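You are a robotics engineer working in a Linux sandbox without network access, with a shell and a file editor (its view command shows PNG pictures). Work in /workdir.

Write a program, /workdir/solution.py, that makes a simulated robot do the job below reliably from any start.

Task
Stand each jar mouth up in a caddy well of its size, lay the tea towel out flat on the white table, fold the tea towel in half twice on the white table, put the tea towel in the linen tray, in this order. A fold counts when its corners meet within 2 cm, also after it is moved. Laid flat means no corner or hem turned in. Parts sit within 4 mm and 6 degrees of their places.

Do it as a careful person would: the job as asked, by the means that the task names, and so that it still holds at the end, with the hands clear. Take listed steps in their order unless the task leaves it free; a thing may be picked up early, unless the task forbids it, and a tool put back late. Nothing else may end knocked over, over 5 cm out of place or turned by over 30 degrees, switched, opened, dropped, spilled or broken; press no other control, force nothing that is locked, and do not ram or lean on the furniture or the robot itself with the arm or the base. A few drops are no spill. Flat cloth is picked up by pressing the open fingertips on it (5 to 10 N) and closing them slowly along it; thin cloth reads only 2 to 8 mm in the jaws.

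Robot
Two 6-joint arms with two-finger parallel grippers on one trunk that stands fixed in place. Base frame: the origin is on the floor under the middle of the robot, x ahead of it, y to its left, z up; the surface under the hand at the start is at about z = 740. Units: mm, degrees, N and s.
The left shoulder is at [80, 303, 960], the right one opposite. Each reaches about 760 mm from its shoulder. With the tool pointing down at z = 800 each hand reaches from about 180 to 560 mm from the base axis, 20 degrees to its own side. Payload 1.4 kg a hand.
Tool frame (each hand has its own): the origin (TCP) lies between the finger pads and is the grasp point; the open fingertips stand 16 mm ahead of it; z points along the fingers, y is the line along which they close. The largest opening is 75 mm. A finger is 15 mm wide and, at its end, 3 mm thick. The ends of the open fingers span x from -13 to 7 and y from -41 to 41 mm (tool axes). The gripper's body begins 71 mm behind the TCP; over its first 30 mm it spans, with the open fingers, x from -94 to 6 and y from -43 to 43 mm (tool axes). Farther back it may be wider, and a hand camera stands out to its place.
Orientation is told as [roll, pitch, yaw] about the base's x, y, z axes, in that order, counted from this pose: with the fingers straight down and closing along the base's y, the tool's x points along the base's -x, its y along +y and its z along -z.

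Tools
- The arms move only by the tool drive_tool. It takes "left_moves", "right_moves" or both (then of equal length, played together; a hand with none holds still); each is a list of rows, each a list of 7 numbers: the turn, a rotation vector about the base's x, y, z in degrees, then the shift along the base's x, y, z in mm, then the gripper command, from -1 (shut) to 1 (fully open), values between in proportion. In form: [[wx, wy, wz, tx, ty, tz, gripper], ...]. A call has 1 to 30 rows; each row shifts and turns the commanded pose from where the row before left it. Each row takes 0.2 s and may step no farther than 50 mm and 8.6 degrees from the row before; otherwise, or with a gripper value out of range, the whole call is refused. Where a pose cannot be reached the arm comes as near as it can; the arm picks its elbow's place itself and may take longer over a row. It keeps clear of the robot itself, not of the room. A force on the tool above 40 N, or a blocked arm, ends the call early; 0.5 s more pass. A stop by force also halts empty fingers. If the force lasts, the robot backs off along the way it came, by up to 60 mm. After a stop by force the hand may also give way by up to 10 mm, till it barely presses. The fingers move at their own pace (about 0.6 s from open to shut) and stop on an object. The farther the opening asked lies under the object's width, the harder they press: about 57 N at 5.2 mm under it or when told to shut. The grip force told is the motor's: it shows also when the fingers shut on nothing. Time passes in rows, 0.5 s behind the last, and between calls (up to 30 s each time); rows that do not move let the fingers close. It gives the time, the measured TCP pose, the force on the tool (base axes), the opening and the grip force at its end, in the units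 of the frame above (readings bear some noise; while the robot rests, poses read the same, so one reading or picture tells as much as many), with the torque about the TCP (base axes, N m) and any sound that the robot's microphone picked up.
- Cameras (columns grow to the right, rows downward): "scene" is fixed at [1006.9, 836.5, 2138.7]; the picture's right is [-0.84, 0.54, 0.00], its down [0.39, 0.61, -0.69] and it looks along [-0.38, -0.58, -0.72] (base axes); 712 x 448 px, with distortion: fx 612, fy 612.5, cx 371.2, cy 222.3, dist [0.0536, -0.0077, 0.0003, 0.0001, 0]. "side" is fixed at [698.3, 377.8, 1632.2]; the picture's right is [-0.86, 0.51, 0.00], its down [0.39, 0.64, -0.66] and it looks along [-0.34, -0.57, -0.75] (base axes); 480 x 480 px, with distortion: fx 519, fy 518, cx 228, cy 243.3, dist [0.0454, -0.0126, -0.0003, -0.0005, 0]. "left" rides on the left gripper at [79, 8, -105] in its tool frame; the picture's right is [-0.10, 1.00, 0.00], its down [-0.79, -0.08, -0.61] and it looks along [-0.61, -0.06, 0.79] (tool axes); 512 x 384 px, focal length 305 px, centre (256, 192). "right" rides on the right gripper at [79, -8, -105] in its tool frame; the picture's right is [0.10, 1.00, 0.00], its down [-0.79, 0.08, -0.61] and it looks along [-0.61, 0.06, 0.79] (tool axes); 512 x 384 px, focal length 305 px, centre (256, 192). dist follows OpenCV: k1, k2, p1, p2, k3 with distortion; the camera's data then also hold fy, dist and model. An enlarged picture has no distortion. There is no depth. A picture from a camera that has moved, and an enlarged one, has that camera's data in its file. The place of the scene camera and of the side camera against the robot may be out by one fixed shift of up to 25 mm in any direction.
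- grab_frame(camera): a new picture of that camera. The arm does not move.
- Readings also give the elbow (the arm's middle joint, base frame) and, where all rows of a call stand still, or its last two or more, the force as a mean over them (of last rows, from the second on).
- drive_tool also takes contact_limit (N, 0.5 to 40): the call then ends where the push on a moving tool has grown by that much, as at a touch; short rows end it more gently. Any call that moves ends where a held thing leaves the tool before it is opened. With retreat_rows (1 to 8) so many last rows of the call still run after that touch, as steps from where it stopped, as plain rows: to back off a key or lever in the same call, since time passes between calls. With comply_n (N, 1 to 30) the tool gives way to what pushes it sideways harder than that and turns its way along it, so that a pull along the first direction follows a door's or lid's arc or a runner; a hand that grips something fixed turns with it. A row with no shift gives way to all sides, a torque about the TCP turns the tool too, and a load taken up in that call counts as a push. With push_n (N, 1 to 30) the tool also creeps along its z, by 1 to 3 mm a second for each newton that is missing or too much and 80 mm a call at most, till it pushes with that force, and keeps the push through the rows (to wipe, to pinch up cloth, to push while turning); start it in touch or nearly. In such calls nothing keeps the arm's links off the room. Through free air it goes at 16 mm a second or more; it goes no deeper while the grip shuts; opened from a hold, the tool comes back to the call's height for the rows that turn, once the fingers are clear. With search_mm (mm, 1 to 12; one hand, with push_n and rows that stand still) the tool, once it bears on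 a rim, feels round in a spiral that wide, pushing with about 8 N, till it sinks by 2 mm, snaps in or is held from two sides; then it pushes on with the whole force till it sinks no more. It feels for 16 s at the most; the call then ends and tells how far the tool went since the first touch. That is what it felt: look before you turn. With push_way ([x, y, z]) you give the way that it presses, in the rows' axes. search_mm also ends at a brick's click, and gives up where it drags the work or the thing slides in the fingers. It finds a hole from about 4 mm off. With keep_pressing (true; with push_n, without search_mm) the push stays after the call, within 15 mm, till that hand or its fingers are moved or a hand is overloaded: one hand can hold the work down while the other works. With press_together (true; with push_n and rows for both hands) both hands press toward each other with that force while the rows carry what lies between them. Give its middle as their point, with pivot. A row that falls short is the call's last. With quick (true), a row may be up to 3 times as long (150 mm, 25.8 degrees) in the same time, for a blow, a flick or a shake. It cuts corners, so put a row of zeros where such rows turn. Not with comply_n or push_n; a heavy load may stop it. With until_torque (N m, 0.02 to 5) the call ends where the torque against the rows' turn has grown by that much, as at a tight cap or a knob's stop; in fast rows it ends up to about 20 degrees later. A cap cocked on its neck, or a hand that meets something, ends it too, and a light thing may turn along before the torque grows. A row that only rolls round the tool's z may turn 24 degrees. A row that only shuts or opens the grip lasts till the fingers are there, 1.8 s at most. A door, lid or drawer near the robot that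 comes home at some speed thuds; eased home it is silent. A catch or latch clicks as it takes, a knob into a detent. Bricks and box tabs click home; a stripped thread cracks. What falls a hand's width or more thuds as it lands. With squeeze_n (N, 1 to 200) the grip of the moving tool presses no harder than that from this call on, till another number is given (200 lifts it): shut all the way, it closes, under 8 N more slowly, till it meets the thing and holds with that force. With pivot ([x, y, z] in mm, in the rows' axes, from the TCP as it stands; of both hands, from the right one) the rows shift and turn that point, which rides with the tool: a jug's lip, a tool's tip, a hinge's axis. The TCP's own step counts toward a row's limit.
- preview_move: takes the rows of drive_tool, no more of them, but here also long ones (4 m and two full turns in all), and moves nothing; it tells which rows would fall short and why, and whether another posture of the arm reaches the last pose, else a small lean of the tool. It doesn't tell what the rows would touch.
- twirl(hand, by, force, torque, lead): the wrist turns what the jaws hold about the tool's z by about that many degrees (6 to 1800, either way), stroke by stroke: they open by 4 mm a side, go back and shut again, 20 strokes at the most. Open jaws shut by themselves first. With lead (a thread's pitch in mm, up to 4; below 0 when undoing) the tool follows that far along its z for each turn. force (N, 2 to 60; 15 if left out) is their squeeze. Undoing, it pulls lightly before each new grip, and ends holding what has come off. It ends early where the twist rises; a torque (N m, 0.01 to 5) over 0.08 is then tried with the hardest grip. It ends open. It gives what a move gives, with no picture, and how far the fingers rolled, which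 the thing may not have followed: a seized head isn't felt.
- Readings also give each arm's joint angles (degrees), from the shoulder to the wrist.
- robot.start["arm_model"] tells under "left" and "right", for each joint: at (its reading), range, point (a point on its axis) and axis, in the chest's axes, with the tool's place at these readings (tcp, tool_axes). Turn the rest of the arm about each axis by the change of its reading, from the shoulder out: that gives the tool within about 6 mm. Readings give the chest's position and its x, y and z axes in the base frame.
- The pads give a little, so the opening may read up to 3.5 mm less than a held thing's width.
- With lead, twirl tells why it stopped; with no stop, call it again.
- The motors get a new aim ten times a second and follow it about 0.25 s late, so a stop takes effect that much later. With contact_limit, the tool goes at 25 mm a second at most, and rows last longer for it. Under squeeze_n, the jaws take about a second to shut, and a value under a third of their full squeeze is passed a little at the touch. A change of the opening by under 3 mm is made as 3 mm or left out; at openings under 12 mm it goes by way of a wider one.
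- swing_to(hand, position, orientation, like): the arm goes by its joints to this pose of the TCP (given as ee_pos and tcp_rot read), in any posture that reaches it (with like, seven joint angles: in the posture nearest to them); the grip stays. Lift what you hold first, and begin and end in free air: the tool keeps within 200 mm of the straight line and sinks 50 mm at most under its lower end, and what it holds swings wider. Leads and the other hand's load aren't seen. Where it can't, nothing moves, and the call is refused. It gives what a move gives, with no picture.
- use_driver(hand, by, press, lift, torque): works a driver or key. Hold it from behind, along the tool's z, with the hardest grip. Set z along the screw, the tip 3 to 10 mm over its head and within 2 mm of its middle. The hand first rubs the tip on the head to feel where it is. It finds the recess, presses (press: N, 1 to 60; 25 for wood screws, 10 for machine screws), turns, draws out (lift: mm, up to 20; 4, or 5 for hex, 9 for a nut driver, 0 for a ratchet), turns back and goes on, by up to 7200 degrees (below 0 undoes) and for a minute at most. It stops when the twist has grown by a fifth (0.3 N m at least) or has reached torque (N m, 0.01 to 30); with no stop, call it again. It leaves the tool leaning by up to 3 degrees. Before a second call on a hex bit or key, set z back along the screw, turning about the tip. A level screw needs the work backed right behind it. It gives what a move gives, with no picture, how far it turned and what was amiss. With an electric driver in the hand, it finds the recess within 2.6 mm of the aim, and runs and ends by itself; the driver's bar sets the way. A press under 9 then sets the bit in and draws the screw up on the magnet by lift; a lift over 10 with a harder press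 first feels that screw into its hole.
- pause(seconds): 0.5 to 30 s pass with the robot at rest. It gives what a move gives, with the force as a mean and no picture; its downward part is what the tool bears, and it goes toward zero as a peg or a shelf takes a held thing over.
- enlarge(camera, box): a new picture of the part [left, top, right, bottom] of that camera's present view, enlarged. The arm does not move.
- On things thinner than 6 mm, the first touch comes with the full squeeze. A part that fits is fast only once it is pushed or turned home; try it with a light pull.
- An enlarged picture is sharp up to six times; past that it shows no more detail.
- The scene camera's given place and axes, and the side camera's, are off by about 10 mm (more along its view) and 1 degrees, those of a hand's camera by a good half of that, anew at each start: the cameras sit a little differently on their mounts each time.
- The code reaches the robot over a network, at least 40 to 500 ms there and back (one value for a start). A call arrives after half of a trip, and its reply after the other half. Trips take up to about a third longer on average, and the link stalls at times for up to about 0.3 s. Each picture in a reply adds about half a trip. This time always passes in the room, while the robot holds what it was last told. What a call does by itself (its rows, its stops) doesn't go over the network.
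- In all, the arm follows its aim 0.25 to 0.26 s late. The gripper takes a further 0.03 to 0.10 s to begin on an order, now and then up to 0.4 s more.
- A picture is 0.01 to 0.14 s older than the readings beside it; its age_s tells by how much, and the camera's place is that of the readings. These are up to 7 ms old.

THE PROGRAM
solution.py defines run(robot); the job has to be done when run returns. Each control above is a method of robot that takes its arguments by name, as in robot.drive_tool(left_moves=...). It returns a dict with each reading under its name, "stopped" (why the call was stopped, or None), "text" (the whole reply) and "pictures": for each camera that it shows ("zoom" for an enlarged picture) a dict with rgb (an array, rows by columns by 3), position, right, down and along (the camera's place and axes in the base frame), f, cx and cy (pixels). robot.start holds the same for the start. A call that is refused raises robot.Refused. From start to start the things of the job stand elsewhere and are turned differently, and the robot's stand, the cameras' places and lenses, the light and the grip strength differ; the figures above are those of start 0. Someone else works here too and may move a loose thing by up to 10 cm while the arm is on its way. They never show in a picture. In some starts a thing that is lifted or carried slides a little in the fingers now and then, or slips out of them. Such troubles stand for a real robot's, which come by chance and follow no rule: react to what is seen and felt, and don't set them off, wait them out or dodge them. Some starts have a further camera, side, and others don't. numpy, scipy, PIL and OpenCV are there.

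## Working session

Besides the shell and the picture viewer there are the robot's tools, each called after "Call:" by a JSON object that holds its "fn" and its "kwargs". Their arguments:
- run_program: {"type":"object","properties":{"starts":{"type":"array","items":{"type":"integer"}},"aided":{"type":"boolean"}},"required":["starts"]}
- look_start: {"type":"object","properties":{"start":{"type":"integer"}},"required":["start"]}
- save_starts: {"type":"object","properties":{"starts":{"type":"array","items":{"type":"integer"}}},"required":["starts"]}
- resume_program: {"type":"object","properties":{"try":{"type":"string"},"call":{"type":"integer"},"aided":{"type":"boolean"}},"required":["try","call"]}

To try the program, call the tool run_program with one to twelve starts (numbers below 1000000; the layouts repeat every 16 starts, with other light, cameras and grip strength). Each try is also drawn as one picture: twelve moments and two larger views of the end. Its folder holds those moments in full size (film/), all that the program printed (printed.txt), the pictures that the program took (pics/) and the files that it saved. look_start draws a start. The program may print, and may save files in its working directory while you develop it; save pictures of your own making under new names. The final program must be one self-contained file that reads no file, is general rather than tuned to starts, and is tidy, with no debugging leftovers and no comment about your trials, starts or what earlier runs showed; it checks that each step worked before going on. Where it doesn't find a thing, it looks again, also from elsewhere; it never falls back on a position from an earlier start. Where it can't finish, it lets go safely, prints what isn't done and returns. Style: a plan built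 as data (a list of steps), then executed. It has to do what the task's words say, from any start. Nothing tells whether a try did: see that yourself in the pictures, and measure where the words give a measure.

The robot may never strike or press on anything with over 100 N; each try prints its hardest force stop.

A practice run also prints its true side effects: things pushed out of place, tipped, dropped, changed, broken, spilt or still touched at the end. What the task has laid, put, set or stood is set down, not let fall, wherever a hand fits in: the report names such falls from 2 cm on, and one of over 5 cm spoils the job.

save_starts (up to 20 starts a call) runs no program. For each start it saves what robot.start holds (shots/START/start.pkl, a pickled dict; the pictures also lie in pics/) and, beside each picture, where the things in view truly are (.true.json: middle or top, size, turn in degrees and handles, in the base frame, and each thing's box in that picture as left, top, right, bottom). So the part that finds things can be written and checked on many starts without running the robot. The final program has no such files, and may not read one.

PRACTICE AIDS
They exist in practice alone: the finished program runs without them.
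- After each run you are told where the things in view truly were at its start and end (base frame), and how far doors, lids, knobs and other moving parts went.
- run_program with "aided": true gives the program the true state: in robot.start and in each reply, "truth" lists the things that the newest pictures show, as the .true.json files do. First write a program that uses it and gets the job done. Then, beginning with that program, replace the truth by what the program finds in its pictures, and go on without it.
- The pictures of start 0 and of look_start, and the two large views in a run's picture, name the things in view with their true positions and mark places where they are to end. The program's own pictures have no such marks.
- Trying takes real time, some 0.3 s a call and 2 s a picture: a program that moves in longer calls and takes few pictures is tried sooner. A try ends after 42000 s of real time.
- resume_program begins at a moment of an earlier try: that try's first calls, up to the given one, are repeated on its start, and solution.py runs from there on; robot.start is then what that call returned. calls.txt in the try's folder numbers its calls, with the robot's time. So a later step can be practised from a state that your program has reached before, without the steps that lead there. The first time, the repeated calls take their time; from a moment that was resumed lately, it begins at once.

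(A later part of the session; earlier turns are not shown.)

```bash
cd /workdir; cat > dev/t100.py <<'E'
# all hem hauls from a nearly open towel: geometry and outcome
import re,glob,sys,numpy as np
for run in sys.argv[1:]:
  for d in sorted(glob.glob(f'/workdir/runs/{run}_*')):
    last=h=None
    for l in open(d+'/out.txt'):
        l=l.replace('array(','').replace('np.float64(','')
        m=re.search(r"see_towel \('(t\d+)', 'area (\S+) seen \S+ rag (\d+)'",l)
        if m:
            if h and last and float(last[2])>.85 and 'st' in h and 'c' in h:
                e=h['P'][:,2:]; line=e[0]-e[1]; way=np.array([-line[1],line[0]]); way*=np.sign(way@(e.mean(0)-h['c'][:,:2].mean(0))); ang=np.degrees(np.arctan2(way[1],way[0]))
                dd=np.linalg.norm(h['p'][None,:,:2]-h['P'][:,None,:2],axis=2); k=dd.argmin(1)
                print(d[-2:],last[1],last[2],'->',m[1],m[2],'*' if float(m[2])<.9 else ' ',h['head'],'grip span %.0f'%np.linalg.norm(h['P'][0,:2]-h['P'][1,:2]),'corners',k,dd.min(1).round(),'way %.0f'%ang,'end',e.mean(0).round(),h['st'],h['g'])
            last,h=m,None
        m=re.search(r"HAUL Spreading (\w+) (c\S+) gap\S+ (turn\S+) (.*)",l)
        if m: h=dict(head=m[2]+' '+m[3],P=np.array([[float(x) for x in re.findall(r'-?\d+',s)] for s in re.split(r'[lr] ',m[4])[1:]]))
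        if h and '] stretch ' in l: h['st']=' '.join(re.findall(r"'(span \d+|top \d+)'",l))
        if h and '] carry ' in l: h['g']=re.findall(r"'[lr]', ([\d.]+)",l)
        c=re.findall(r'\[\[-?\d+, -?\d+, -?\d+\](?:, \[-?\d+, -?\d+, -?\d+\]){3}\]',l)
        if h and c and '] pinch ' in l: h['p']=np.array(eval(c[0]))
        if h and c and '] done ' in l: h['c']=np.array(eval(c[0]))
E
python3 dev/t100.py 094 | cut -c1-190
```

```text
80 t328 0.95 -> t353 0.70 * c14.5 turn78 grip span 192 corners [2 3] [66. 18.] way -160 end [ 276. -302.] span 238 top 396 ['2.0', '2.7']
80 t509 0.91 -> t534 0.89 * c15.8 turn2 grip span 268 corners [2 3] [14. 12.] way -160 end [ 276. -302.] span 333 top 395 ['2.7', '2.0']
80 t534 0.89 -> t566 0.60 * c7.3 turn-5 grip span 270 corners [0 1] [24. 10.] way 20 end [ 636. -125.] span 316 top 395 ['2.0', '2.0']
80 t586 1.00 -> t622 0.92   c6.1 turn-2 grip span 317 corners [0 1] [25. 10.] way 50 end [ 544. -150.] span 335 top 310 ['2.7', '2.7']
80 t622 0.92 -> t655 0.93   c12.6 turn5 grip span 322 corners [2 3] [16. 10.] way -130 end [ 354. -374.] span 346 top 310 ['2.3', '2.0']
80 t655 0.93 -> t687 0.99   c6.1 turn-1 grip span 319 corners [0 1] [27.  5.] way 50 end [ 544. -150.] span 346 top 310 ['2.3', '2.0']
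80 t709 0.92 -> t737 0.83 * c16.8 turn29 grip span 210 corners [1 2] [18. 25.] way -160 end [ 262. -259.] span 268 top 395 ['2.7', '2.0']
81 t380 0.87 -> t404 0.98   c2.3 turn2 grip span 285 corners [2 3] [ 9. 25.] way 10 end [638.  58.] span 312 top 310 ['2.6', '2.0']
81 t404 0.98 -> t427 0.97   c4.0 turn-10 grip span 310 corners [0 1] [13. 13.] way 180 end [306.  34.] span 342 top 310 ['2.6', '2.0']
81 t427 0.97 -> t460 0.97   c2.4 turn10 grip span 291 corners [2 3] [12. 37.] way 10 end [638.  58.] span 323 top 310 ['2.3', '2.6']
81 t460 0.97 -> t491 0.88 * c3.9 turn-11 grip span 330 corners [0 1] [15. 12.] way 180 end [306.  34.] span 334 top 310 ['2.6', '2.6']
81 t491 0.88 -> t518 0.99   c2.3 turn2 grip span 284 corners [2 3] [12. 37.] way 10 end [638.  58.] span 311 top 310 ['2.3', '2.6']
81 t518 0.99 -> t541 0.94   c4.0 turn-8 grip span 308 corners [0 1] [12.  9.] way 180 end [306.  34.] span 341 top 310 ['2.3', '2.3']
81 t541 0.94 -> t565 0.98   c2.4 turn8 grip span 276 corners [2 3] [ 6. 38.] way 10 end [638.  58.] span 314 top 310 ['2.3', '7.5']
81 t565 0.98 -> t588 0.90   c4.0 turn-11 grip span 310 corners [0 1] [12. 13.] way 180 end [306.  34.] span 342 top 310 ['2.6', '2.6']
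81 t588 0.90 -> t612 0.99   c2.4 turn6 grip span 279 corners [2 3] [17. 33.] way 10 end [638.  58.] span 312 top 310 ['2.3', '2.9']
81 t612 0.99 -> t635 0.95   c4.0 turn-8 grip span 308 corners [0 1] [14.  6.] way 180 end [306.  34.] span 342 top 310 ['2.6', '2.3']
81 t635 0.95 -> t659 0.98   c2.4 turn8 grip span 276 corners [2 3] [17. 45.] way 10 end [638.  58.] span 311 top 310 ['2.6', '2.6']
81 t659 0.98 -> t692 0.99   c4.0 turn-10 grip span 327 corners [0 1] [17. 15.] way 180 end [306.  34.] span 337 top 310 ['2.6', '2.6']
81 t692 0.99 -> t716 1.00   c2.4 turn10 grip span 277 corners [2 3] [13. 48.] way 10 end [638.  58.] span 311 top 310 ['2.0', '2.0']
81 t716 1.00 -> t739 1.00   c4.0 turn-9 grip span 306 corners [0 1] [12. 11.] way 180 end [306.  34.] span 342 top 310 ['2.3', '2.6']
81 t739 1.00 -> t772 0.98   c2.4 turn11 grip span 306 corners [2 3] [12. 35.] way 10 end [638.  58.] span 340 top 310 ['2.0', '2.6']
81 t772 0.98 -> t805 0.83 * c3.9 turn-12 grip span 329 corners [0 1] [16. 12.] way 180 end [306.  34.] span 328 top 310 ['2.9', '2.3']
81 t831 0.97 -> t863 0.97   c3.9 turn-10 grip span 327 corners [0 1] [16. 14.] way 180 end [306.  34.] span 337 top 310 ['2.0', '2.3']
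82 t842 0.97 -> t880 0.99   c4.5 turn5 grip span 311 corners [0 1] [11. 18.] way 170 end [296.  34.] span 338 top 310 ['2.6', '2.0']
83 t220 0.95 -> t243 0.99   c3.9 turn-9 grip span 317 corners [0 1] [24. 20.] way 180 end [308.  36.] span 339 top 310 ['2.7', '2.0']
83 t269 0.98 -> t315 0.84 * c7.0 turn3 grip span 244 corners [3 0] [12.  9.] way 180 end [289.  18.] span 251 top 395 ['2.0', '2.7']
83 t341 0.99 -> t377 0.98   c6.3 turn-1 grip span 229 corners [1 2] [14.  7.] way 0 end [681.  20.] span 262 top 395 ['2.3', '2.7']
83 t377 0.98 -> t413 0.77 * c7.2 turn5 grip span 233 corners [3 0] [ 6. 11.] way 180 end [289.  18.] span 255 top 395 ['2.0', '2.7']
83 t811 0.94 -> t853 0.90   c6.8 turn-2 grip span 230 corners [1 2] [10. 13.] way 180 end [289.  18.] span 264 top 395 ['2.7', '2.0']
83 t853 0.90 -> t877 1.01   c4.4 turn-10 grip span 242 corners [3 0] [17. 16.] way 0 end [681.  20.] span 270 top 395 ['2.0', '2.0']
84 t309 0.95 -> t335 0.93   c7.6 turn-2 grip span 201 corners [3 0] [15. 16.] way 180 end [284.  -2.] span 239 top 395 ['2.9', '1.7']
84 t335 0.93 -> t370 0.98   c4.8 turn-9 grip span 226 corners [1 2] [15. 30.] way 0 end [676.  -2.] span 264 top 395 ['1.8', '6.0']
84 t370 0.98 -> t394 1.00   c5.3 turn-2 grip span 221 corners [1 2] [13. 31.] way 0 end [676.  -2.] span 260 top 395 ['2.0', '2.5']
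84 t394 1.00 -> t420 0.69 * c7.6 turn4 grip span 206 corners [3 0] [23. 13.] way 180 end [284.  -2.] span 239 top 395 ['3.1', '2.5']
84 t446 0.99 -> t474 0.76 * c7.5 turn1 grip span 209 corners [3 0] [23. 14.] way 180 end [284.  -2.] span 240 top 395 ['2.9', '3.1']
84 t500 0.99 -> t527 0.69 * c7.5 turn2 grip span 209 corners [3 0] [16.  9.] way 180 end [284.  -2.] span 239 top 395 ['3.8', '2.2']
84 t553 0.99 -> t589 0.71 * c7.5 turn5 grip span 220 corners [3 0] [24. 12.] way 180 end [284.  -2.] span 238 top 395 ['2.2', '2.8']
84 t615 0.99 -> t647 0.69 * c7.6 turn6 grip span 224 corners [3 0] [26. 15.] way 180 end [284.  -2.] span 239 top 395 ['2.1', '2.2']
84 t674 1.00 -> t709 0.81 * c7.4 turn5 grip span 241 corners [3 0] [ 8. 16.] way 180 end [284.  -2.] span 261 top 395 ['2.9', '2.4']
84 t736 0.95 -> t773 1.01   c5.4 turn0 grip span 220 corners [1 2] [12. 18.] way 0 end [676.  -2.] span 260 top 395 ['2.2', '1.8']
84 t773 1.01 -> t810 0.76 * c7.4 turn4 grip span 240 corners [3 0] [10. 13.] way 180 end [284.  -2.] span 259 top 395 ['2.8', '2.4']
85 t234 0.96 -> t256 1.00   c8.2 turn-3 grip span 306 corners [0 1] [ 5. 16.] way 180 end [279. -32.] span 339 top 310 ['2.4', '2.5']
85 t256 1.00 -> t292 1.01   c5.3 turn-10 grip span 322 corners [2 3] [18. 13.] way -10 end [610. -79.] span 348 top 310 ['2.3', '2.0']
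85 t370 0.99 -> t403 0.88 * c4.4 turn7 grip span 310 corners [0 1] [ 8. 11.] way 180 end [279. -32.] span 334 top 310 ['3.6', '2.8']
85 t403 0.88 -> t426 0.85 * c6.7 turn-1 grip span 307 corners [0 1] [30.  9.] way 180 end [279. -32.] span 334 top 310 ['2.9', '2.4']
85 t475 0.97 -> t519 0.98   c5.1 turn-7 grip span 242 corners [3 0] [10. 21.] way 0 end [654.   4.] span 270 top 395 ['1.8', '1.6']
85 t718 0.96 -> t743 0.99   c4.9 turn3 grip span 238 corners [3 0] [10. 16.] way 0 end [654.   4.] span 267 top 395 ['2.4', '2.1']
85 t916 0.95 -> t940 0.99   c14.3 turn-7 grip span 233 corners [3 0] [13. 30.] way 0 end [654.   4.] span 256 top 395 ['1.9', '2.3']
87 t232 0.88 -> t259 0.92   c4.3 turn8 grip span 262 corners [2 3] [13. 16.] way 0 end [667.   6.] span 311 top 310 ['2.7', '2.7']
87 t259 0.92 -> t284 1.01   c4.0 turn8 grip span 303 corners [0 1] [13. 17.] way -170 end [296. -39.] span 336 top 310 ['2.7', '2.0']
87 t284 1.01 -> t320 1.03   c2.0 turn5 grip span 310 corners [2 3] [24. 22.] way 10 end [606.  30.] span 350 top 310 ['2.0', '2.4']
87 t648 0.96 -> t671 0.92   c8.2 turn2 grip span 229 corners [2 1] [17. 25.] way 180 end [255.   4.] span 263 top 395 ['2.0', '2.0']
87 t671 0.92 -> t695 1.00   c4.3 turn4 grip span 240 corners [0 3] [21.  6.] way 0 end [667.   6.] span 270 top 395 ['2.0', '2.7']
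87 t695 1.00 -> t731 1.01   c5.2 turn3 grip span 236 corners [0 3] [12. 15.] way 0 end [667.   6.] span 269 top 395 ['2.0', '2.7']
87 t731 1.01 -> t763 0.92   c8.6 turn-0 grip span 240 corners [2 1] [12. 20.] way 180 end [255.   4.] span 264 top 395 ['2.0', '1.7']
87 t763 0.92 -> t789 1.01   c4.4 turn10 grip span 232 corners [0 3] [ 6. 19.] way 0 end [667.   6.] span 265 top 395 ['2.0', '2.7']
87 t789 1.01 -> t821 0.86 * c8.7 turn-0 grip span 243 corners [2 1] [13. 16.] way 180 end [255.   4.] span 263 top 395 ['2.0', '2.0']
88 t274 1.00 -> t309 0.91   c8.5 turn1 grip span 234 corners [2 1] [ 5. 11.] way 180 end [254.   2.] span 254 top 395 ['2.6', '2.6']
88 t309 0.91 -> t332 1.01   c4.3 turn-8 grip span 236 corners [0 3] [27. 16.] way 0 end [666.   4.] span 266 top 395 ['1.9', '2.9']
88 t332 1.01 -> t366 0.91   c8.4 turn2 grip span 229 corners [2 1] [ 1. 27.] way 180 end [254.   2.] span 250 top 395 ['2.6', '2.9']
88 t366 0.91 -> t397 0.98   c4.3 turn-8 grip span 235 corners [0 3] [45. 11.] way 0 end [666.   4.] span 269 top 395 ['1.9', '2.6']
88 t397 0.98 -> t429 1.01   c8.5 turn1 grip span 225 corners [2 1] [ 7. 24.] way 180 end [254.   2.] span 267 top 395 ['1.9', '1.9']
88 t795 1.00 -> t831 0.99   c4.3 turn-1 grip span 244 corners [2 1] [24. 27.] way 0 end [666.   4.] span 269 top 395 ['1.9', '1.9']
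90 t473 0.94 -> t512 1.00   c4.6 turn-2 grip span 240 corners [1 2] [15. 26.] way 0 end [652.   6.] span 271 top 395 ['1.7', '2.0']
90 t653 0.98 -> t686 0.94   c4.6 turn-3 grip span 213 corners [1 2] [20. 29.] way 0 end [652.   6.] span 250 top 395 ['2.6', '1.7']
90 t686 0.94 -> t711 0.93   c8.6 turn3 grip span 236 corners [3 0] [ 7. 11.] way 180 end [260.   4.] span 263 top 395 ['2.6', '2.3']
90 t711 0.93 -> t736 0.94   c4.5 turn1 grip span 217 corners [1 2] [25. 26.] way 0 end [652.   6.] span 251 top 395 ['2.9', '1.7']
90 t736 0.94 -> t759 0.70 * c8.7 turn1 grip span 238 corners [3 0] [ 8. 21.] way 180 end [260.   4.] span 255 top 395 ['2.0', '2.3']
90 t784 0.95 -> t817 0.71 * c8.2 turn5 grip span 239 corners [3 0] [6. 6.] way 180 end [260.   4.] span 261 top 395 ['2.6', '2.3']
91 t388 0.87 -> t416 0.68 * c9.2 turn5 grip span 173 corners [3 0] [56. 18.] way 160 end [318. 272.] span 205 top 396 ['3.4', '1.8']
91 t625 0.88 -> t650 0.72 * c8.7 turn10 grip span 274 corners [0 1] [ 6. 14.] way 180 end [287. 233.] span 299 top 310 ['3.4', '2.6']
91 t733 0.94 -> t771 0.84 * c8.6 turn7 grip span 190 corners [3 0] [28. 13.] way 160 end [318. 272.] span 219 top 394 ['3.1', '2.3']
```

```bash
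cd /workdir; python3 dev/pick.py 5 094 84:394,420,474,709 90:759,817 83:413 88:309 87:821 81:491,805 85:403,426 91:650 80:566; grep -A7 "t394'" runs/094_start84/out.txt | cut -c1-230
```

```text
[394 903s r1892 c84] see_towel ('t394', 'area 1.00 seen 1.00 rag 33', 'sides', array([394., 310., 388., 313.]), 'true', [378, 358, 274, 302, 504, 427], array([6., 1., 1., 1.]), 'err', array([ 6., 13.,  6., 52.]), 0.98)
[394 903s r1900 c92] HAUL Spreading CORNER c7.6 gap47 turn4 l [321 105]>[284 132] r [ 306 -100]>[ 284 -137]
[405 944s r1972 c93] pinch ([[-8, -16, 14], [1, 21, 13]], [('l', 3.1, 16), ('r', 2.5, 26)], [[293, -103, 9], [671, -148, 1], [701, 155, 1], [342, 114, 10]], [380, 361, 223, 305, 482, 421])
[409 955s r2024 c94] stretch ('span 239', 'top 395', 'planned 270', [('l', 3.1, 16), ('r', 2.5, 26)])
[412 965s r2070 c94] carry ([[1, -5, 1], [2, 6, 1]], [('l', 3.1, 16), ('r', 2.5, 26)], [[274, -114, 27], [550, -124, 1], [556, 176, 1], [307, 111, 15]], [278, 258, 227, 299, 405, 338])
[414 969s r2079 c94] done [[271, -143, 1], [550, -124, 1], [556, 176, 1], [305, 108, 1]] [279, 260, 253, 299, 427, 337]  
[420 978s r2090 c96] SAVED t420 after call 420
[420 978s r2090 c96] see_towel ('t420', 'area 0.69 seen 1.00 rag 37', 'sides', array([261., 302., 313., 287.]), 'true', [279, 260, 253, 299, 427, 337], array([1., 1., 1., 1.]), 'err', array([33., 22.,  3., 57.]), 0.69)
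```

View /workdir/view/a.png

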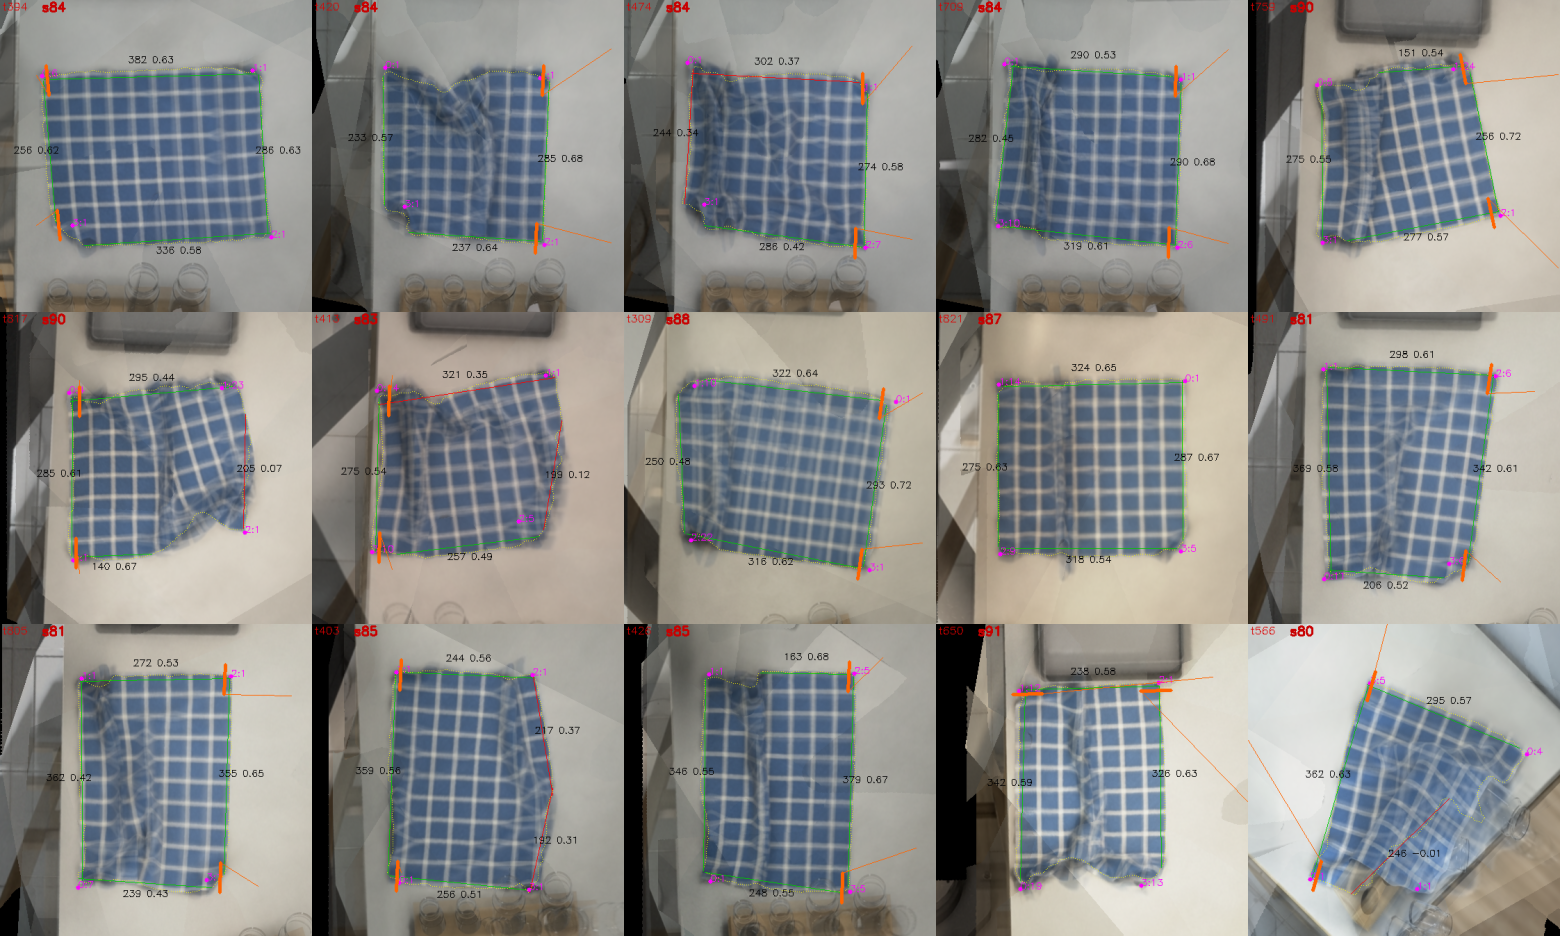

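```bash
cd /workdir; python3 - <<'E'
import pickle,numpy as np
f=open('runs/094_start84/log.pk','rb'); L=[]
while True:
    try: L.append(pickle.load(f))
    except EOFError: break
for a,b in ((404,414),(381,390)):
  pos=None
  for k in range(a,b):
    r=L[k][2]
    if 'right_ee_pos' in r:
        m=np.array(L[k][1].get('left_moves',[[0]*7]))
        if pos is not None and len(m)>8: print('     ',(pos+np.cumsum(m[:,3:6],0))[:,[0,2]].round().astype(int).tolist())
        pos=np.array(r['left_ee_pos'])
        print(k,L[k][0],len(m),r['time'],r['left_ee_pos'],r['left_tcp_rot'],'|',r['right_ee_pos'],r['right_tcp_rot'],r['stopped'],[x for x in r if 'reach' in x])
E
head -3 runs/094_start84/out.txt | cut -c1-200; grep -n "table" runs/094_start84/out.txt | head -5 | cut -c1-200
```

```text
404 drive_tool 2 941.8 [316.7, 112.2, 756.4] [-3.5, 0.2, -8.5] | [314.5, -98.5, 762.4] [6.6, 12.8, -12.6] None []
405 drive_tool 5 943.5 [316.6, 114.4, 769.5] [-3.4, 0.3, -8.5] | [315.2, -99.9, 772.5] [6.4, 13.5, -12.9] None []
      [[319, 779], [323, 792], [327, 805], [341, 827], [352, 850], [363, 873], [375, 897], [386, 920], [398, 943], [421, 964], [437, 984], [454, 1004], [473, 1001], [491, 1020], [508, 1039], [526, 1058], [548, 1069], [570, 1080], [592, 1091], [614, 1101], [636, 1112], [659, 1122], [671, 1128], [675, 1130], [675, 1130], [675, 1130]]
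406 drive_tool 26 949.4 [674.1, 100.8, 1137.9] [-5.0, -79.9, 3.2] | [680.4, -109.6, 1144.8] [49.3, -76.1, -49.2] None []
407 drive_tool 5 951.2 [674.7, 108.8, 1136.4] [-4.8, -79.9, 2.4] | [682.5, -118.0, 1139.0] [46.4, -76.1, -46.5] None []
408 drive_tool 6 953.2 [672.7, 114.0, 1136.4] [-5.9, -79.7, 2.5] | [680.4, -123.1, 1142.1] [48.7, -76.1, -47.7] None []
409 drive_tool 6 955.2 [672.2, 116.8, 1133.2] [-7.3, -79.4, 2.4] | [679.0, -124.1, 1142.9] [50.9, -75.9, -48.0] None []
      [[677, 1110], [660, 1138], [651, 1127], [638, 1117], [616, 1089], [596, 1079], [577, 1070], [557, 1060], [538, 1050], [519, 1040], [500, 1026], [489, 1011], [471, 993], [454, 974], [436, 955], [419, 936], [403, 917], [388, 877], [374, 856], [360, 835], [346, 813], [333, 792], [319, 771], [319, 772], [311, 769], [303, 766], [295, 763], [291, 761], [289, 760], [289, 760]]
410 drive_tool 30 962.6 [291.0, 110.8, 785.0] [-5.1, 20.0, -4.1] | [297.9, -107.8, 786.6] [4.7, 21.2, -9.2] None []
411 drive_tool 1 963.6 [290.9, 110.8, 785.2] [-5.1, 20.1, -4.1] | [297.7, -107.7, 786.8] [4.7, 21.3, -9.2] None []
412 drive_tool 2 964.8 [290.4, 112.6, 784.1] [-4.9, 20.1, -4.3] | [297.3, -109.4, 786.5] [4.4, 21.1, -9.0] None []
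413 drive_tool 2 966.3 [284.9, 126.5, 781.5] [-1.8, 21.5, -3.9] | [293.8, -121.6, 784.7] [1.5, 20.9, -8.5] None []
381 drive_tool 6 870.8 [678.8, 102.9, 775.3] [-6.0, -42.1, 2.4] | [696.9, -129.1, 772.5] [14.8, -40.9, -16.5] None []
      [[667, 776], [657, 792], [652, 810], [640, 826], [620, 842], [605, 862], [591, 882], [576, 902], [560, 922], [541, 938], [521, 954], [502, 969], [482, 985], [463, 1001], [444, 1017], [425, 1033], [411, 1064], [383, 1060], [360, 1068], [337, 1077], [313, 1086], [290, 1095], [267, 1104], [246, 1127], [228, 1133], [218, 1137], [215, 1139], [215, 1139], [215, 1139]]
382 drive_tool 29 877.3 [216.7, 110.4, 1147.5] [-24.5, -47.6, 16.0] | [220.1, -105.8, 1144.7] [32.8, -41.2, -29.1] None []
383 drive_tool 5 879.1 [217.7, 124.3, 1144.6] [-24.1, -47.3, 15.6] | [220.3, -118.5, 1146.5] [33.2, -41.6, -29.7] None []
384 drive_tool 5 880.8 [217.2, 130.1, 1145.9] [-26.1, -46.7, 16.6] | [222.3, -122.5, 1151.3] [35.4, -40.7, -30.6] None []
      [[227, 1153], [230, 1131], [239, 1124], [249, 1116], [270, 1106], [294, 1094], [322, 1098], [348, 1087], [372, 1076], [396, 1065], [418, 1050], [427, 1016], [445, 998], [473, 996], [492, 978], [511, 960], [530, 942], [545, 921], [560, 899], [574, 877], [588, 856], [603, 834], [617, 812], [631, 793], [638, 786], [650, 782], [660, 779], [664, 777], [666, 776], [666, 776]]
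385 drive_tool 30 888.2 [667.8, 121.2, 785.3] [-3.7, -41.1, -1.2] | [673.7, -130.0, 789.0] [13.1, -39.3, -13.8] None []
386 drive_tool 1 889.1 [667.5, 121.2, 784.9] [-3.7, -41.0, -1.2] | [673.8, -130.1, 788.9] [13.1, -39.2, -13.8] None []
387 drive_tool 2 891.1 [667.5, 120.0, 785.6] [-3.8, -41.0, -1.2] | [674.1, -134.6, 788.5] [12.7, -39.1, -13.7] None []
      [[670, 787], [675, 791], [677, 794], [684, 824], [681, 831], [680, 840], [679, 851], [679, 862], [678, 876], [677, 884], [677, 886], [677, 886]]
388 drive_tool 12 894.2 [674.9, 132.1, 855.5] [-1.7, -49.9, -1.5] | [684.5, -134.6, 864.4] [15.3, -49.3, -15.9] None []
      [[654, 862], [631, 891], [606, 919], [579, 946], [550, 972], [519, 997], [487, 1021], [454, 1043], [419, 1064], [383, 1083], [347, 1101], [310, 1116], [290, 1124], [282, 1126], [282, 1126], [282, 1126]]
389 drive_tool 16 898.3 [293.5, 56.0, 1146.3] [-32.2, 12.7, 50.8] | [684.2, -134.4, 864.6] [15.2, -49.4, -15.8] None []
[0 0s r0 c1] STEP find the things on the table
[47 94s r98 c11] STEP DONE find the things on the table
[47 94s r98 c11] SAVED step0 after call 47
1:[0 0s r0 c1] STEP find the things on the table
2:[47 94s r98 c11] STEP DONE find the things on the table
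```

```bash
cd /workdir; cat > dev/t101.py <<'E'
# hang shortfall against the pitch of the held cloth
import re,glob,sys,numpy as np,pickle
from scipy.spatial.transform import Rotation as Ro
rows=[]
for run in sys.argv[1:]:
  for d in sorted(glob.glob(f'/workdir/runs/{run}_*')):
    f=open(d+'/log.pk','rb'); L=[]
    while True:
        try: x=pickle.load(f); L.append({k:x[2][k] for k in x[2] if 'ee_pos' in k or 'tcp_rot' in k})
        except EOFError: break
    def pose(n):
        while 'left_ee_pos' not in L[n]: n-=1
        return [(np.array(L[n][a+'_ee_pos']),Ro.from_euler('xyz',L[n][a+'_tcp_rot'],degrees=True).as_matrix()) for a in('left','right')]
    last=h=None
    for l in open(d+'/out.txt'):
        l=l.replace('array(','').replace('np.float64(',''); n=re.match(r'\[(\d+)',l)
        m=re.search(r"see_towel \('(t\d+)', 'area (\S+) seen \S+ rag (\d+)'",l)
        if m:
            if h and last and float(last[2])>.8 and 'top' in h and 'c' in h:
                e=h['P'][:,2:]; line=e[0]-e[1]; way=np.array([-line[1],line[0],0]); way*=np.sign(way[:2]@(e.mean(0)-h['c'][:,:2].mean(0))); way/=np.linalg.norm(way)
                s=h['P'][:,:2]; line=s[0]-s[1]; c=np.array([-line[1],line[0],0]); c*=np.sign(c[:2]@(h['p'][:,:2].mean(0)-s.mean(0))); c/=np.linalg.norm(c)
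                dd=np.linalg.norm(h['p'][None,:,:2]-s[:,None],axis=2); k=dd.argmin(1)
                if (k[0]-k[1])%2==1 and dd.min(1).max()<35:
                    el=[np.degrees(np.arcsin((T[1]@P[1].T@c)[2])) for T,P in zip(h['top'],h['pin'])]; tip=np.mean([p+16*R@[0,0,-1] for p,R in h['top']],0)
                    full=393 if sum(k)==3 else 314; free=[i for i in range(4) if i not in k]; run_=(e.mean(0)-tip[:2])@way[:2]
                    lie=(np.r_[e.mean(0),0]-h['c'][free]*[1,1,0])@way
                    rows.append((full,np.mean(el),'%s %s %s->%s full %d way %4.0f elev %4.0f %4.0f top %.0f run %.0f (drag %.0f) short %s'%(d[-2:],last[1],last[2],m[2],full,np.degrees(np.arctan2(way[1],way[0])),*el,tip[2]-740,run_,run_-full+15,(full-13-lie).round())))
            last,h=m,None
        m=re.search(r"HAUL Spreading (\w+) (c\S+) gap\S+ (turn\S+) (.*)",l)
        if m: h=dict(P=np.array([[float(x) for x in re.findall(r'-?\d+',s)] for s in re.split(r'[lr] ',m[4])[1:]]))
        if h and '] stretch ' in l: h['top']=pose(int(n[1]))
        c=re.findall(r'\[\[-?\d+, -?\d+, -?\d+\](?:, \[-?\d+, -?\d+, -?\d+\]){3}\]',l)
        if h and c and '] pinch ' in l: h['p']=np.array(eval(c[0])); h['pin']=pose(int(n[1]))
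        if h and c and '] done ' in l: h['c']=np.array(eval(c[0]))
for r in sorted(rows): print(r[2])
E
python3 dev/t101.py 094
```

```text
87 t232 0.88->0.92 full 314 way    0 elev  -27  -18 top 406 run 447 (drag 148) short [14. 39.]
81 t380 0.87->0.98 full 314 way   10 elev  -10  -10 top 321 run 369 (drag 70) short [8. 3.]
85 t256 1.00->1.01 full 314 way  -10 elev  -10   -8 top 317 run 371 (drag 72) short [-1. 14.]
87 t284 1.01->1.03 full 314 way   10 elev   -8  -10 top 316 run 371 (drag 72) short [ 0. 13.]
81 t588 0.90->0.99 full 314 way   10 elev   -1  -11 top 323 run 369 (drag 70) short [13.  7.]
81 t739 1.00->0.98 full 314 way   10 elev    1  -10 top 319 run 368 (drag 69) short [13. 21.]
85 t426 0.85->1.02 full 314 way  -10 elev    2   -8 top 313 run 372 (drag 73) short [ 0. 10.]
80 t534 0.89->0.60 full 314 way   20 elev   24  -18 top 402 run 404 (drag 105) short [69. 49.]
85 t234 0.96->1.00 full 314 way  180 elev   14   40 top 310 run 366 (drag 67) short [15. 19.]
80 t622 0.92->0.93 full 314 way -130 elev    5   55 top 331 run 329 (drag 30) short [24. 31.]
80 t655 0.93->0.99 full 314 way   50 elev   51   21 top 323 run 334 (drag 35) short [ 2. 17.]
80 t586 1.00->0.92 full 314 way   50 elev   52   21 top 322 run 333 (drag 34) short [57. 26.]
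91 t625 0.88->0.72 full 314 way  180 elev   52   23 top 327 run 321 (drag 22) short [61. 93.]
87 t259 0.92->1.01 full 314 way -170 elev   37   40 top 317 run 365 (drag 66) short [34. 11.]
91 t339 0.84->0.75 full 314 way  180 elev   51   40 top 328 run 322 (drag 23) short [65. 91.]
80 t509 0.91->0.89 full 314 way -160 elev   26   66 top 412 run 448 (drag 149) short [-7. 80.]
91 t600 0.85->0.88 full 314 way  170 elev   86   10 top 407 run 396 (drag 97) short [14. 68.]
85 t370 0.99->0.88 full 314 way  180 elev   49   50 top 305 run 366 (drag 67) short [65. 71.]
81 t831 0.97->0.97 full 314 way  180 elev   60   39 top 315 run 369 (drag 70) short [13. 50.]
81 t772 0.98->0.83 full 314 way  180 elev   60   39 top 316 run 369 (drag 70) short [48. 91.]
81 t659 0.98->0.99 full 314 way  180 elev   61   39 top 313 run 371 (drag 72) short [ 7. 50.]
83 t220 0.95->0.99 full 314 way  180 elev   61   39 top 311 run 367 (drag 68) short [ 9. 20.]
81 t404 0.98->0.97 full 314 way  180 elev   61   39 top 312 run 366 (drag 67) short [ 8. 56.]
81 t612 0.99->0.95 full 314 way  180 elev   61   39 top 315 run 367 (drag 68) short [-4. 51.]
81 t716 1.00->1.00 full 314 way  180 elev   61   39 top 314 run 366 (drag 67) short [ 4. 21.]
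81 t518 0.99->0.94 full 314 way  180 elev   61   39 top 316 run 367 (drag 68) short [ 2. 61.]
81 t460 0.97->0.88 full 314 way  180 elev   61   40 top 319 run 371 (drag 72) short [ 8. 91.]
81 t565 0.98->0.90 full 314 way  180 elev   62   40 top 316 run 367 (drag 68) short [ 1. 66.]
82 t842 0.97->0.99 full 314 way  170 elev   60   60 top 310 run 371 (drag 72) short [-6. 21.]
85 t403 0.88->0.85 full 314 way  180 elev   76   63 top 309 run 365 (drag 66) short [51. 58.]
83 t853 0.90->1.01 full 393 way    0 elev  -18  -19 top 393 run 445 (drag 67) short [11. 17.]
82 t529 0.83->1.01 full 393 way    0 elev  -27   -9 top 397 run 445 (drag 67) short [12. 24.]
88 t795 1.00->0.99 full 393 way    0 elev  -17  -18 top 394 run 443 (drag 65) short [17. 31.]
83 t315 0.84->0.99 full 393 way    0 elev   -7  -28 top 400 run 443 (drag 65) short [11. 22.]
88 t309 0.91->1.01 full 393 way    0 elev  -28   -8 top 398 run 443 (drag 65) short [44. 36.]
87 t671 0.92->1.00 full 393 way    0 elev  -26   -8 top 395 run 446 (drag 68) short [ 7. 23.]
84 t709 0.81->0.95 full 393 way    0 elev  -17  -17 top 402 run 443 (drag 65) short [13. 58.]
88 t246 0.82->1.00 full 393 way    0 elev  -16   -8 top 402 run 443 (drag 65) short [38. 26.]
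87 t763 0.92->1.01 full 393 way    0 elev  -16   -7 top 397 run 448 (drag 70) short [7. 7.]
90 t473 0.94->1.00 full 393 way    0 elev  -19   -1 top 394 run 448 (drag 70) short [ 4. 17.]
90 t711 0.93->0.94 full 393 way    0 elev   -6  -10 top 400 run 449 (drag 71) short [ 6. 26.]
90 t653 0.98->0.94 full 393 way    0 elev  -17    1 top 402 run 448 (drag 70) short [ 5. 22.]
85 t718 0.96->0.99 full 393 way    0 elev  -10   -5 top 394 run 448 (drag 70) short [21. 17.]
87 t695 1.00->1.01 full 393 way    0 elev   -6   -8 top 395 run 443 (drag 65) short [ 9. 10.]
84 t370 0.98->1.00 full 393 way    0 elev   -6   -6 top 399 run 444 (drag 66) short [-1. 54.]
84 t736 0.95->1.01 full 393 way    0 elev   -4   -5 top 397 run 442 (drag 64) short [ 3. 23.]
85 t916 0.95->0.99 full 393 way    0 elev  -12    4 top 396 run 449 (drag 71) short [ 8. 10.]
83 t341 0.99->0.98 full 393 way    0 elev    3   -8 top 395 run 442 (drag 64) short [ 5. 29.]
84 t335 0.93->0.98 full 393 way    0 elev   -9    5 top 400 run 443 (drag 65) short [10. 58.]
85 t475 0.97->0.98 full 393 way    0 elev    2    3 top 392 run 445 (drag 67) short [26. 26.]
91 t733 0.94->0.84 full 393 way  160 elev   67   28 top 402 run 395 (drag 17) short [72. 87.]
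80 t709 0.92->0.83 full 393 way -160 elev   53   57 top 406 run 444 (drag 66) short [180.  29.]
83 t811 0.94->0.90 full 393 way  180 elev   69   70 top 389 run 407 (drag 29) short [74. 17.]
84 t553 0.99->0.71 full 393 way  180 elev   79   68 top 397 run 410 (drag 32) short [105.  91.]
84 t773 1.01->0.76 full 393 way  180 elev   81   66 top 405 run 412 (drag 34) short [118.  42.]
83 t269 0.98->0.84 full 393 way  180 elev   68   80 top 390 run 408 (drag 30) short [107.  53.]
84 t615 0.99->0.69 full 393 way  180 elev   80   69 top 401 run 406 (drag 28) short [101.  92.]
84 t674 1.00->0.81 full 393 way  180 elev   82   69 top 401 run 412 (drag 34) short [73. 80.]
88 t332 1.01->0.91 full 393 way  180 elev   77   80 top 395 run 449 (drag 71) short [13. 72.]
87 t648 0.96->0.92 full 393 way  180 elev   80   81 top 387 run 449 (drag 71) short [45. 36.]
84 t394 1.00->0.69 full 393 way  180 elev   79   87 top 395 run 407 (drag 29) short [114. 108.]
83 t377 0.98->0.77 full 393 way  180 elev   77   88 top 389 run 409 (drag 31) short [103. 151.]
88 t274 1.00->0.91 full 393 way  180 elev   78   88 top 393 run 448 (drag 70) short [15. 63.]
84 t446 0.99->0.76 full 393 way  180 elev   79   87 top 395 run 407 (drag 29) short [76. 72.]
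84 t500 0.99->0.69 full 393 way  180 elev   80   87 top 398 run 406 (drag 28) short [110. 106.]
88 t397 0.98->1.01 full 393 way  180 elev   79   88 top 392 run 446 (drag 68) short [1. 4.]
90 t736 0.94->0.70 full 393 way  180 elev   82   85 top 391 run 444 (drag 66) short [157.  71.]
84 t309 0.95->0.93 full 393 way  180 elev   87   81 top 394 run 408 (drag 30) short [24. 60.]
90 t784 0.95->0.71 full 393 way  180 elev   81   89 top 389 run 449 (drag 71) short [124.  82.]
87 t789 1.01->0.86 full 393 way  180 elev   84   88 top 392 run 448 (drag 70) short [61. 69.]
87 t731 1.01->0.92 full 393 way  180 elev   85   87 top 393 run 447 (drag 69) short [63. 25.]
90 t686 0.94->0.93 full 393 way  180 elev   85   88 top 389 run 444 (drag 66) short [65. 31.]
```

```bash
cd /workdir; for s in 80 82 83 85 87; do grep -A6 "STEP fold the tea towel in half$" runs/094_start$s/out.txt | grep "better_places\|HAUL\|see_towel" | cut -d']' -f2- | cut -c1-170 | sed "s/^/$s/"; done; grep -h "HAUL Haul MID" runs/094_*/out.txt | cut -d']' -f2-| cut -c1-100
```

```text
80 better_places [(6, array([ 343., -284.]), 110), (8, array([ 372., -341.]), 110)]
80 HAUL Slide RESTING_TOUCH c4.9 gap37 turn37 l [407 -61]>[ 247 -164] r [ 505 -475]>[ 580 -444]
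80 see_towel ('t709', 'area 0.92 seen 1.00 rag 42', 'sides', array([393., 308., 395., 267.]), 'true', [387, 387, 310, 274, 492, 477], array([ 7.,  1.,  1., 17.]), 'err', ar
82 HAUL Haul MIDDLE c1.0 gap51 turn-1 r [ 419 -127]>[ 551 -136] l [416 144]>[551 158]
82 HAUL Haul MIDDLE c1.0 gap56 turn3 r [ 483 -139]>[ 550 -138] l [499 136]>[550 160]
82 better_places [(4, array([472.,  -9.]), 100), (4, array([471.,  51.]), 100)]
82 HAUL Slide RESTING_TOUCH c2.7 gap87 turn-81 l [327 197]>[637 193] r [ 547 -167]>[305 -90]
82 see_towel ('t905', 'area 0.96 seen 1.00 rag 15', 'sides', array([308., 387., 299., 380.]), 'true', [384, 382, 300, 307, 499, 478], array([7., 8., 1., 7.]), 'err', array(
83 better_places [(5, array([524.,  80.]), -100), (5, array([526.,  20.]), -100)]
83 HAUL Slide RESTING_TOUCH c3.8 gap118 turn86 l [569 206]>[361 162] r [ 316 -135]>[ 690 -122]
83 see_towel ('t269', 'area 0.98 seen 1.00 rag 13', 'sides', array([396., 303., 385., 304.]), 'true', [382, 382, 311, 308, 486, 497], array([ 1.,  1.,  1., 14.]), 'err', ar
83 better_places [(4, array([524.,  80.]), -100), (4, array([526.,  20.]), -100)]
83 HAUL Slide RESTING_TOUCH c4.1 gap99 turn74 l [589 228]>[361 162] r [ 411 -157]>[ 690 -122]
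83 see_towel ('t492', 'area 0.98 seen 1.00 rag 8', 'sides', array([391., 298., 393., 305.]), 'true', [377, 384, 306, 306, 480, 496], array([10.,  1.,  6.,  9.]), 'err', arr
83 HAUL Haul MIDDLE c1.3 gap61 turn-2 r [ 502 -129]>[ 566 -150] l [494 146]>[566 147]
85 better_places [(4, array([475., -75.]), 100), (4, array([ 473., -135.]), 100)]
85 HAUL Slide RESTING_TOUCH c3.7 gap155 turn-78 l [368 134]>[642  68] r [ 576 -242]>[ 307 -218]
85 see_towel ('t317', 'area 0.67 seen 1.00 rag 12', 'sides', array([231., 354., 228., 345.]), 'true', [385, 381, 307, 305, 504, 476], array([ 1.,  1.,  9., 11.]), 'err', ar
85 better_places [(4, array([474., -95.]), 100), (4, array([477., -35.]), 100)]
85 HAUL Slide RESTING_TOUCH c3.9 gap141 turn-78 l [367 142]>[641  48] r [ 574 -236]>[ 306 -239]
85 see_towel ('t475', 'area 0.97 seen 1.00 rag 17', 'sides', array([296., 387., 309., 387.]), 'true', [382, 380, 308, 301, 501, 474], array([ 6.,  1.,  9., 10.]), 'err', ar
85 HAUL Haul MIDDLE c2.4 gap24 turn-1 r [ 482 -141]>[ 557 -160] l [477 131]>[557 130]
85 HAUL Haul MIDDLE c2.2 gap25 turn1 r [ 471 -131]>[ 554 -184] l [474 143]>[554 114]
85 HAUL Haul MIDDLE c2.5 gap23 turn-1 r [ 465 -138]>[ 557 -160] l [461 134]>[557 130]
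87 better_places [(3, array([489.,  86.]), -100), (3, array([491.,  26.]), -100)]
87 HAUL Slide RESTING_TOUCH c3.2 gap155 turn76 l [566 195]>[321 170] r [ 373 -192]>[ 659 -117]
87 see_towel ('t346', 'area 1.00 seen 1.00 rag 9', 'sides', array([398., 304., 388., 310.]), 'true', [390, 383, 315, 311, 492, 502], array([1., 1., 9., 1.]), 'err', array([
 HAUL Haul MIDDLE c1.0 gap51 turn-1 r [ 419 -127]>[ 551 -136] l [416 144]>[551 158]
 HAUL Haul MIDDLE c1.0 gap56 turn3 r [ 483 -139]>[ 550 -138] l [499 136]>[550 160]
 HAUL Haul MIDDLE c1.0 gap46 turn-5 r [462 -87]>[ 550 -131] l [441 179]>[550 153]
 HAUL Haul MIDDLE c1.4 gap49 turn4 r [ 502 -106]>[ 566 -143] l [519 158]>[566 140]
 HAUL Haul MIDDLE c1.3 gap61 turn-2 r [ 502 -129]>[ 566 -150] l [494 146]>[566 147]
 HAUL Haul MIDDLE c1.4 gap60 turn2 r [ 494 -146]>[ 561 -150] l [501 128]>[561 145]
 HAUL Haul MIDDLE c2.4 gap24 turn-1 r [ 482 -141]>[ 557 -160] l [477 131]>[557 130]
 HAUL Haul MIDDLE c2.2 gap25 turn1 r [ 471 -131]>[ 554 -184] l [474 143]>[554 114]
 HAUL Haul MIDDLE c2.5 gap23 turn-1 r [ 465 -138]>[ 557 -160] l [461 134]>[557 130]
 HAUL Haul MIDDLE c1.1 gap47 turn2 r [ 412 -115]>[ 553 -140] l [424 157]>[553 153]
 HAUL Haul MIDDLE c1.0 gap52 turn3 r [467 -99]>[ 552 -138] l [479 171]>[552 150]
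 HAUL Haul MIDDLE c1.1 gap107 turn-0 r [ 425 -140]>[ 550 -147] l [423 136]>[550 152]
 HAUL Haul MIDDLE c1.0 gap103 turn0 r [ 490 -132]>[ 546 -142] l [492 143]>[546 147]
 HAUL Haul MIDDLE c1.1 gap58 turn1 r [ 463 -131]>[ 556 -141] l [470 143]>[556 153]
```

```bash
cd /workdir; cat > /tmp/e.py <<'E'
import sys; sys.path.insert(0,'/workdir/dev'); from ed import *
between('72_towel_haul.py','    def refitted(self, pull, last):','    def stretch(self, first, last):\n        parted','''    def refitted(self, pull, last):
        """A pull along the hand's present path, but lower by as much as the towel hangs shorter than was planned.

        It does so from a long hem, and from fingers that have tipped it upward.
        """
        arm, track, top, floor = pull.arm, pull.track.copy(), pull.track[TOP, 2], pull.track[-1, 2]
        at_first, now = arm.forward(self.paths[arm][[SUBSTEPS, last]])[1]
        shortfall = 55 * max((now @ at_first.T @ turn_about(2, -self.turn) @ -self.lay)[2], 0)
        if self.span(last) + 2 * pull.kind.depth > (TOWEL_WIDTH + TOWEL_LENGTH) / 2:
            shortfall += top - TABLE_Z - TOWEL_WIDTH - 5
        track[TOP + 1:] = arm.tip_at(self.paths[arm][last:-2 * SUBSTEPS:SUBSTEPS])
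        track[TOP + 1:, 2] -= (track[TOP + 1:, 2] - floor) * shortfall / (top - floor)
        return replace(pull, track=track)

''')
E
python3 /tmp/e.py; grep -n "def refitted" -A22 src/72*; head -30 dev/t60.py; grep -n "def take_over" -B12 -A14 dev/harness.py dev/jr.py dev/kit*.py | cut -d- -f3- | cut -c1-200
```

```text
313:    def refitted(self, pull, last):
314-        """A pull along the hand's present path, but lower by as much as the towel hangs shorter than was planned.
315-
316-        It does so from a long hem, and from fingers that have tipped it upward.
317-        """
318-        arm, track, top, floor = pull.arm, pull.track.copy(), pull.track[TOP, 2], pull.track[-1, 2]
319-        at_first, now = arm.forward(self.paths[arm][[SUBSTEPS, last]])[1]
320-        shortfall = 55 * max((now @ at_first.T @ turn_about(2, -self.turn) @ -self.lay)[2], 0)
321-        if self.span(last) + 2 * pull.kind.depth > (TOWEL_WIDTH + TOWEL_LENGTH) / 2:
322-            shortfall += top - TABLE_Z - TOWEL_WIDTH - 5
323-        track[TOP + 1:] = arm.tip_at(self.paths[arm][last:-2 * SUBSTEPS:SUBSTEPS])
324-        track[TOP + 1:, 2] -= (track[TOP + 1:, 2] - floor) * shortfall / (top - floor)
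325-        return replace(pull, track=track)
326-
327-    def stretch(self, first, last):
328-        parted = {arm: path.copy() for arm, path in self.paths.items()}
329-        super().stretch(first, last)
330-        anew = Haul(self.station, *(self.refitted(pull, last) for pull in self.pulls.values()))
331-        if anew.cost < 1e3 and all(abs(path[last] - arm.joints).max() < 60 * DEG for arm, path in anew.paths.items()):
332-            self.paths = anew.paths
333-        elif self.mutual_gap < 8:
334-            self.paths = parted
335-            self.rig.set_jaws({self.arms[0]: CORNER_PINCH.opening})
from t57 import *
def tell(st):
    r=st.room; print('table',r.table.place.round(2),'tray',r.tray.place.round(2),'caddy',r.caddy.place.round(2))
def whole(path,m,f):
    st,known=pickle.load(open('/workdir/runs/'+path,'rb')); print(path); tell(st)
    for j in st.room.jars:
        if j.well is None: j.well=st.room.free_wells[0]
    st.room.move_caddy(st.room.caddy.place.copy())
    print('  halve'); h,t=chain(st,T(m,f*DEG,194,155),halvings,halving_cost,(194,155))
    if not h: return
    way=unit(at_height(sum(p.sweep for p in h.pulls.values()),0.)); m=np.mean([p.track[-1] for p in h.pulls.values()],0)-77*way
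    print('  double'); h,t=chain(st,T(m,bearing(way),95,155),doublings,doubling_cost,(95,155))
    if not h: return
    way=unit(at_height(h.pulls[h.arms[1]].sweep,0.)); m=np.mean([p.track[-1] for p in h.pulls.values()],0)-58*way
    print('  tow'); chain(st,T(m,bearing(t.closed)+h.turn,96,78),towings,towing_cost,(96,78))
cases={'a':[('026_start1/t325.pk',[430,0],0),('026_start13/step1.pk',[430,-150],45),('026_start27/step0.pk',[430,100],90)],
'b':[('019_start0/step0.pk',[430,-100],45),('026_start3/step1.pk',[430,0],90),('026_start28/step1.pk',[430,0],90),('026_start10/step1.pk',[430,0],0)]}
for c in cases[sys.argv[1]]:
    try: whole(*c)
    except Exception as e:
        import traceback; print(traceback.format_exc()[-600:])
    if true is not None:
        for k,c in enumerate(true): cv2.circle(im,P(c),3,(255,0,255),-1); cv2.putText(im,'%d:%.0f'%(k,c[2]-740),P(c),0,.45,(255,0,255),1)
    if haul:
        for p in haul.pulls.values(): u=heading(p.outward[0])*p.kind.opening/2; s=p.track[0]+p.kind.lead*heading(p.outward[0]); cv2.line(im,P(s-u),P(s+u),(0,100,255),3); cv2.line(im,P(p.track[0]),P(p.
    cv2.putText(im,name[:-4],(3,14),0,.5,(0,0,220),1); cv2.imwrite(name,im)
def kind_name(k): return next((n for n,v in globals().items() if isinstance(v,Pinch) and (v.strictness>20 and k.strictness or v.opening,v.lead,v.drop,v.force)==(k.strictness if v.strictness>20 else k.
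def show_haul(h):
    return '%s %s c%.1f gap%.0f turn%.0f '%(type(h).__name__,kind_name(h.pulls[h.arms[0]].kind),h.cost,min(h.mutual_gap,999),h.turn/DEG)+' '.join('%s %s>%s'%(p.arm.name[0],p.track[0,:2].astype(int),p.
def restore(robot,path):
    import types
    m=types.ModuleType('sol'); sys.modules['sol']=m; m.__dict__.update({k:v for k,v in globals().items() if isinstance(v,type)})
    st,known=pickle.load(open(path,'rb')); st.rig.robot=robot; robot.known={**known,**robot.known}; return st
dev/kit3.py:22:def take_over(robot,path):
    st=restore(robot,path)
    for a in st.arms: a.take(robot.start); a.opening=a.width; st.rig.resync(a)
    return st
FILM=[]; CORNERS=[]
def film(st,around,cams,label='',name='film1.png',cols=5):
    for c in cams:
        v=st.look(st.cameras[c.strip('!')]) if c.endswith('!') else st.look(st.cameras[c],around) if c in st.cameras else None
        im=np.zeros((234,312,3),np.uint8)
        if v:
            x=v.rgb[0:255,86:426] if c.endswith('!') else v.rgb; k=min(312/x.shape[1],234/x.shape[0]); x=cv2.resize(x,None,fx=k,fy=k,interpolation=cv2.INTER_AREA)[:234,:312]; im[:x.shape[0],:x.shape[1
        cv2.putText(im,f'{label} {c}',(3,14),0,.5,(0,0,220),1); FILM.append(im)
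    r=FILM+[0*FILM[0]]*(-len(FILM)%cols); cv2.imwrite(name,np.vstack([np.hstack(r[i:i+cols]) for i in range(0,len(r),cols)]))
def local(c,way): return ((c-c.mean(0))@np.array([way,left_of(way),UP]).T).round().astype(int).tolist()
def gaps(c):
```

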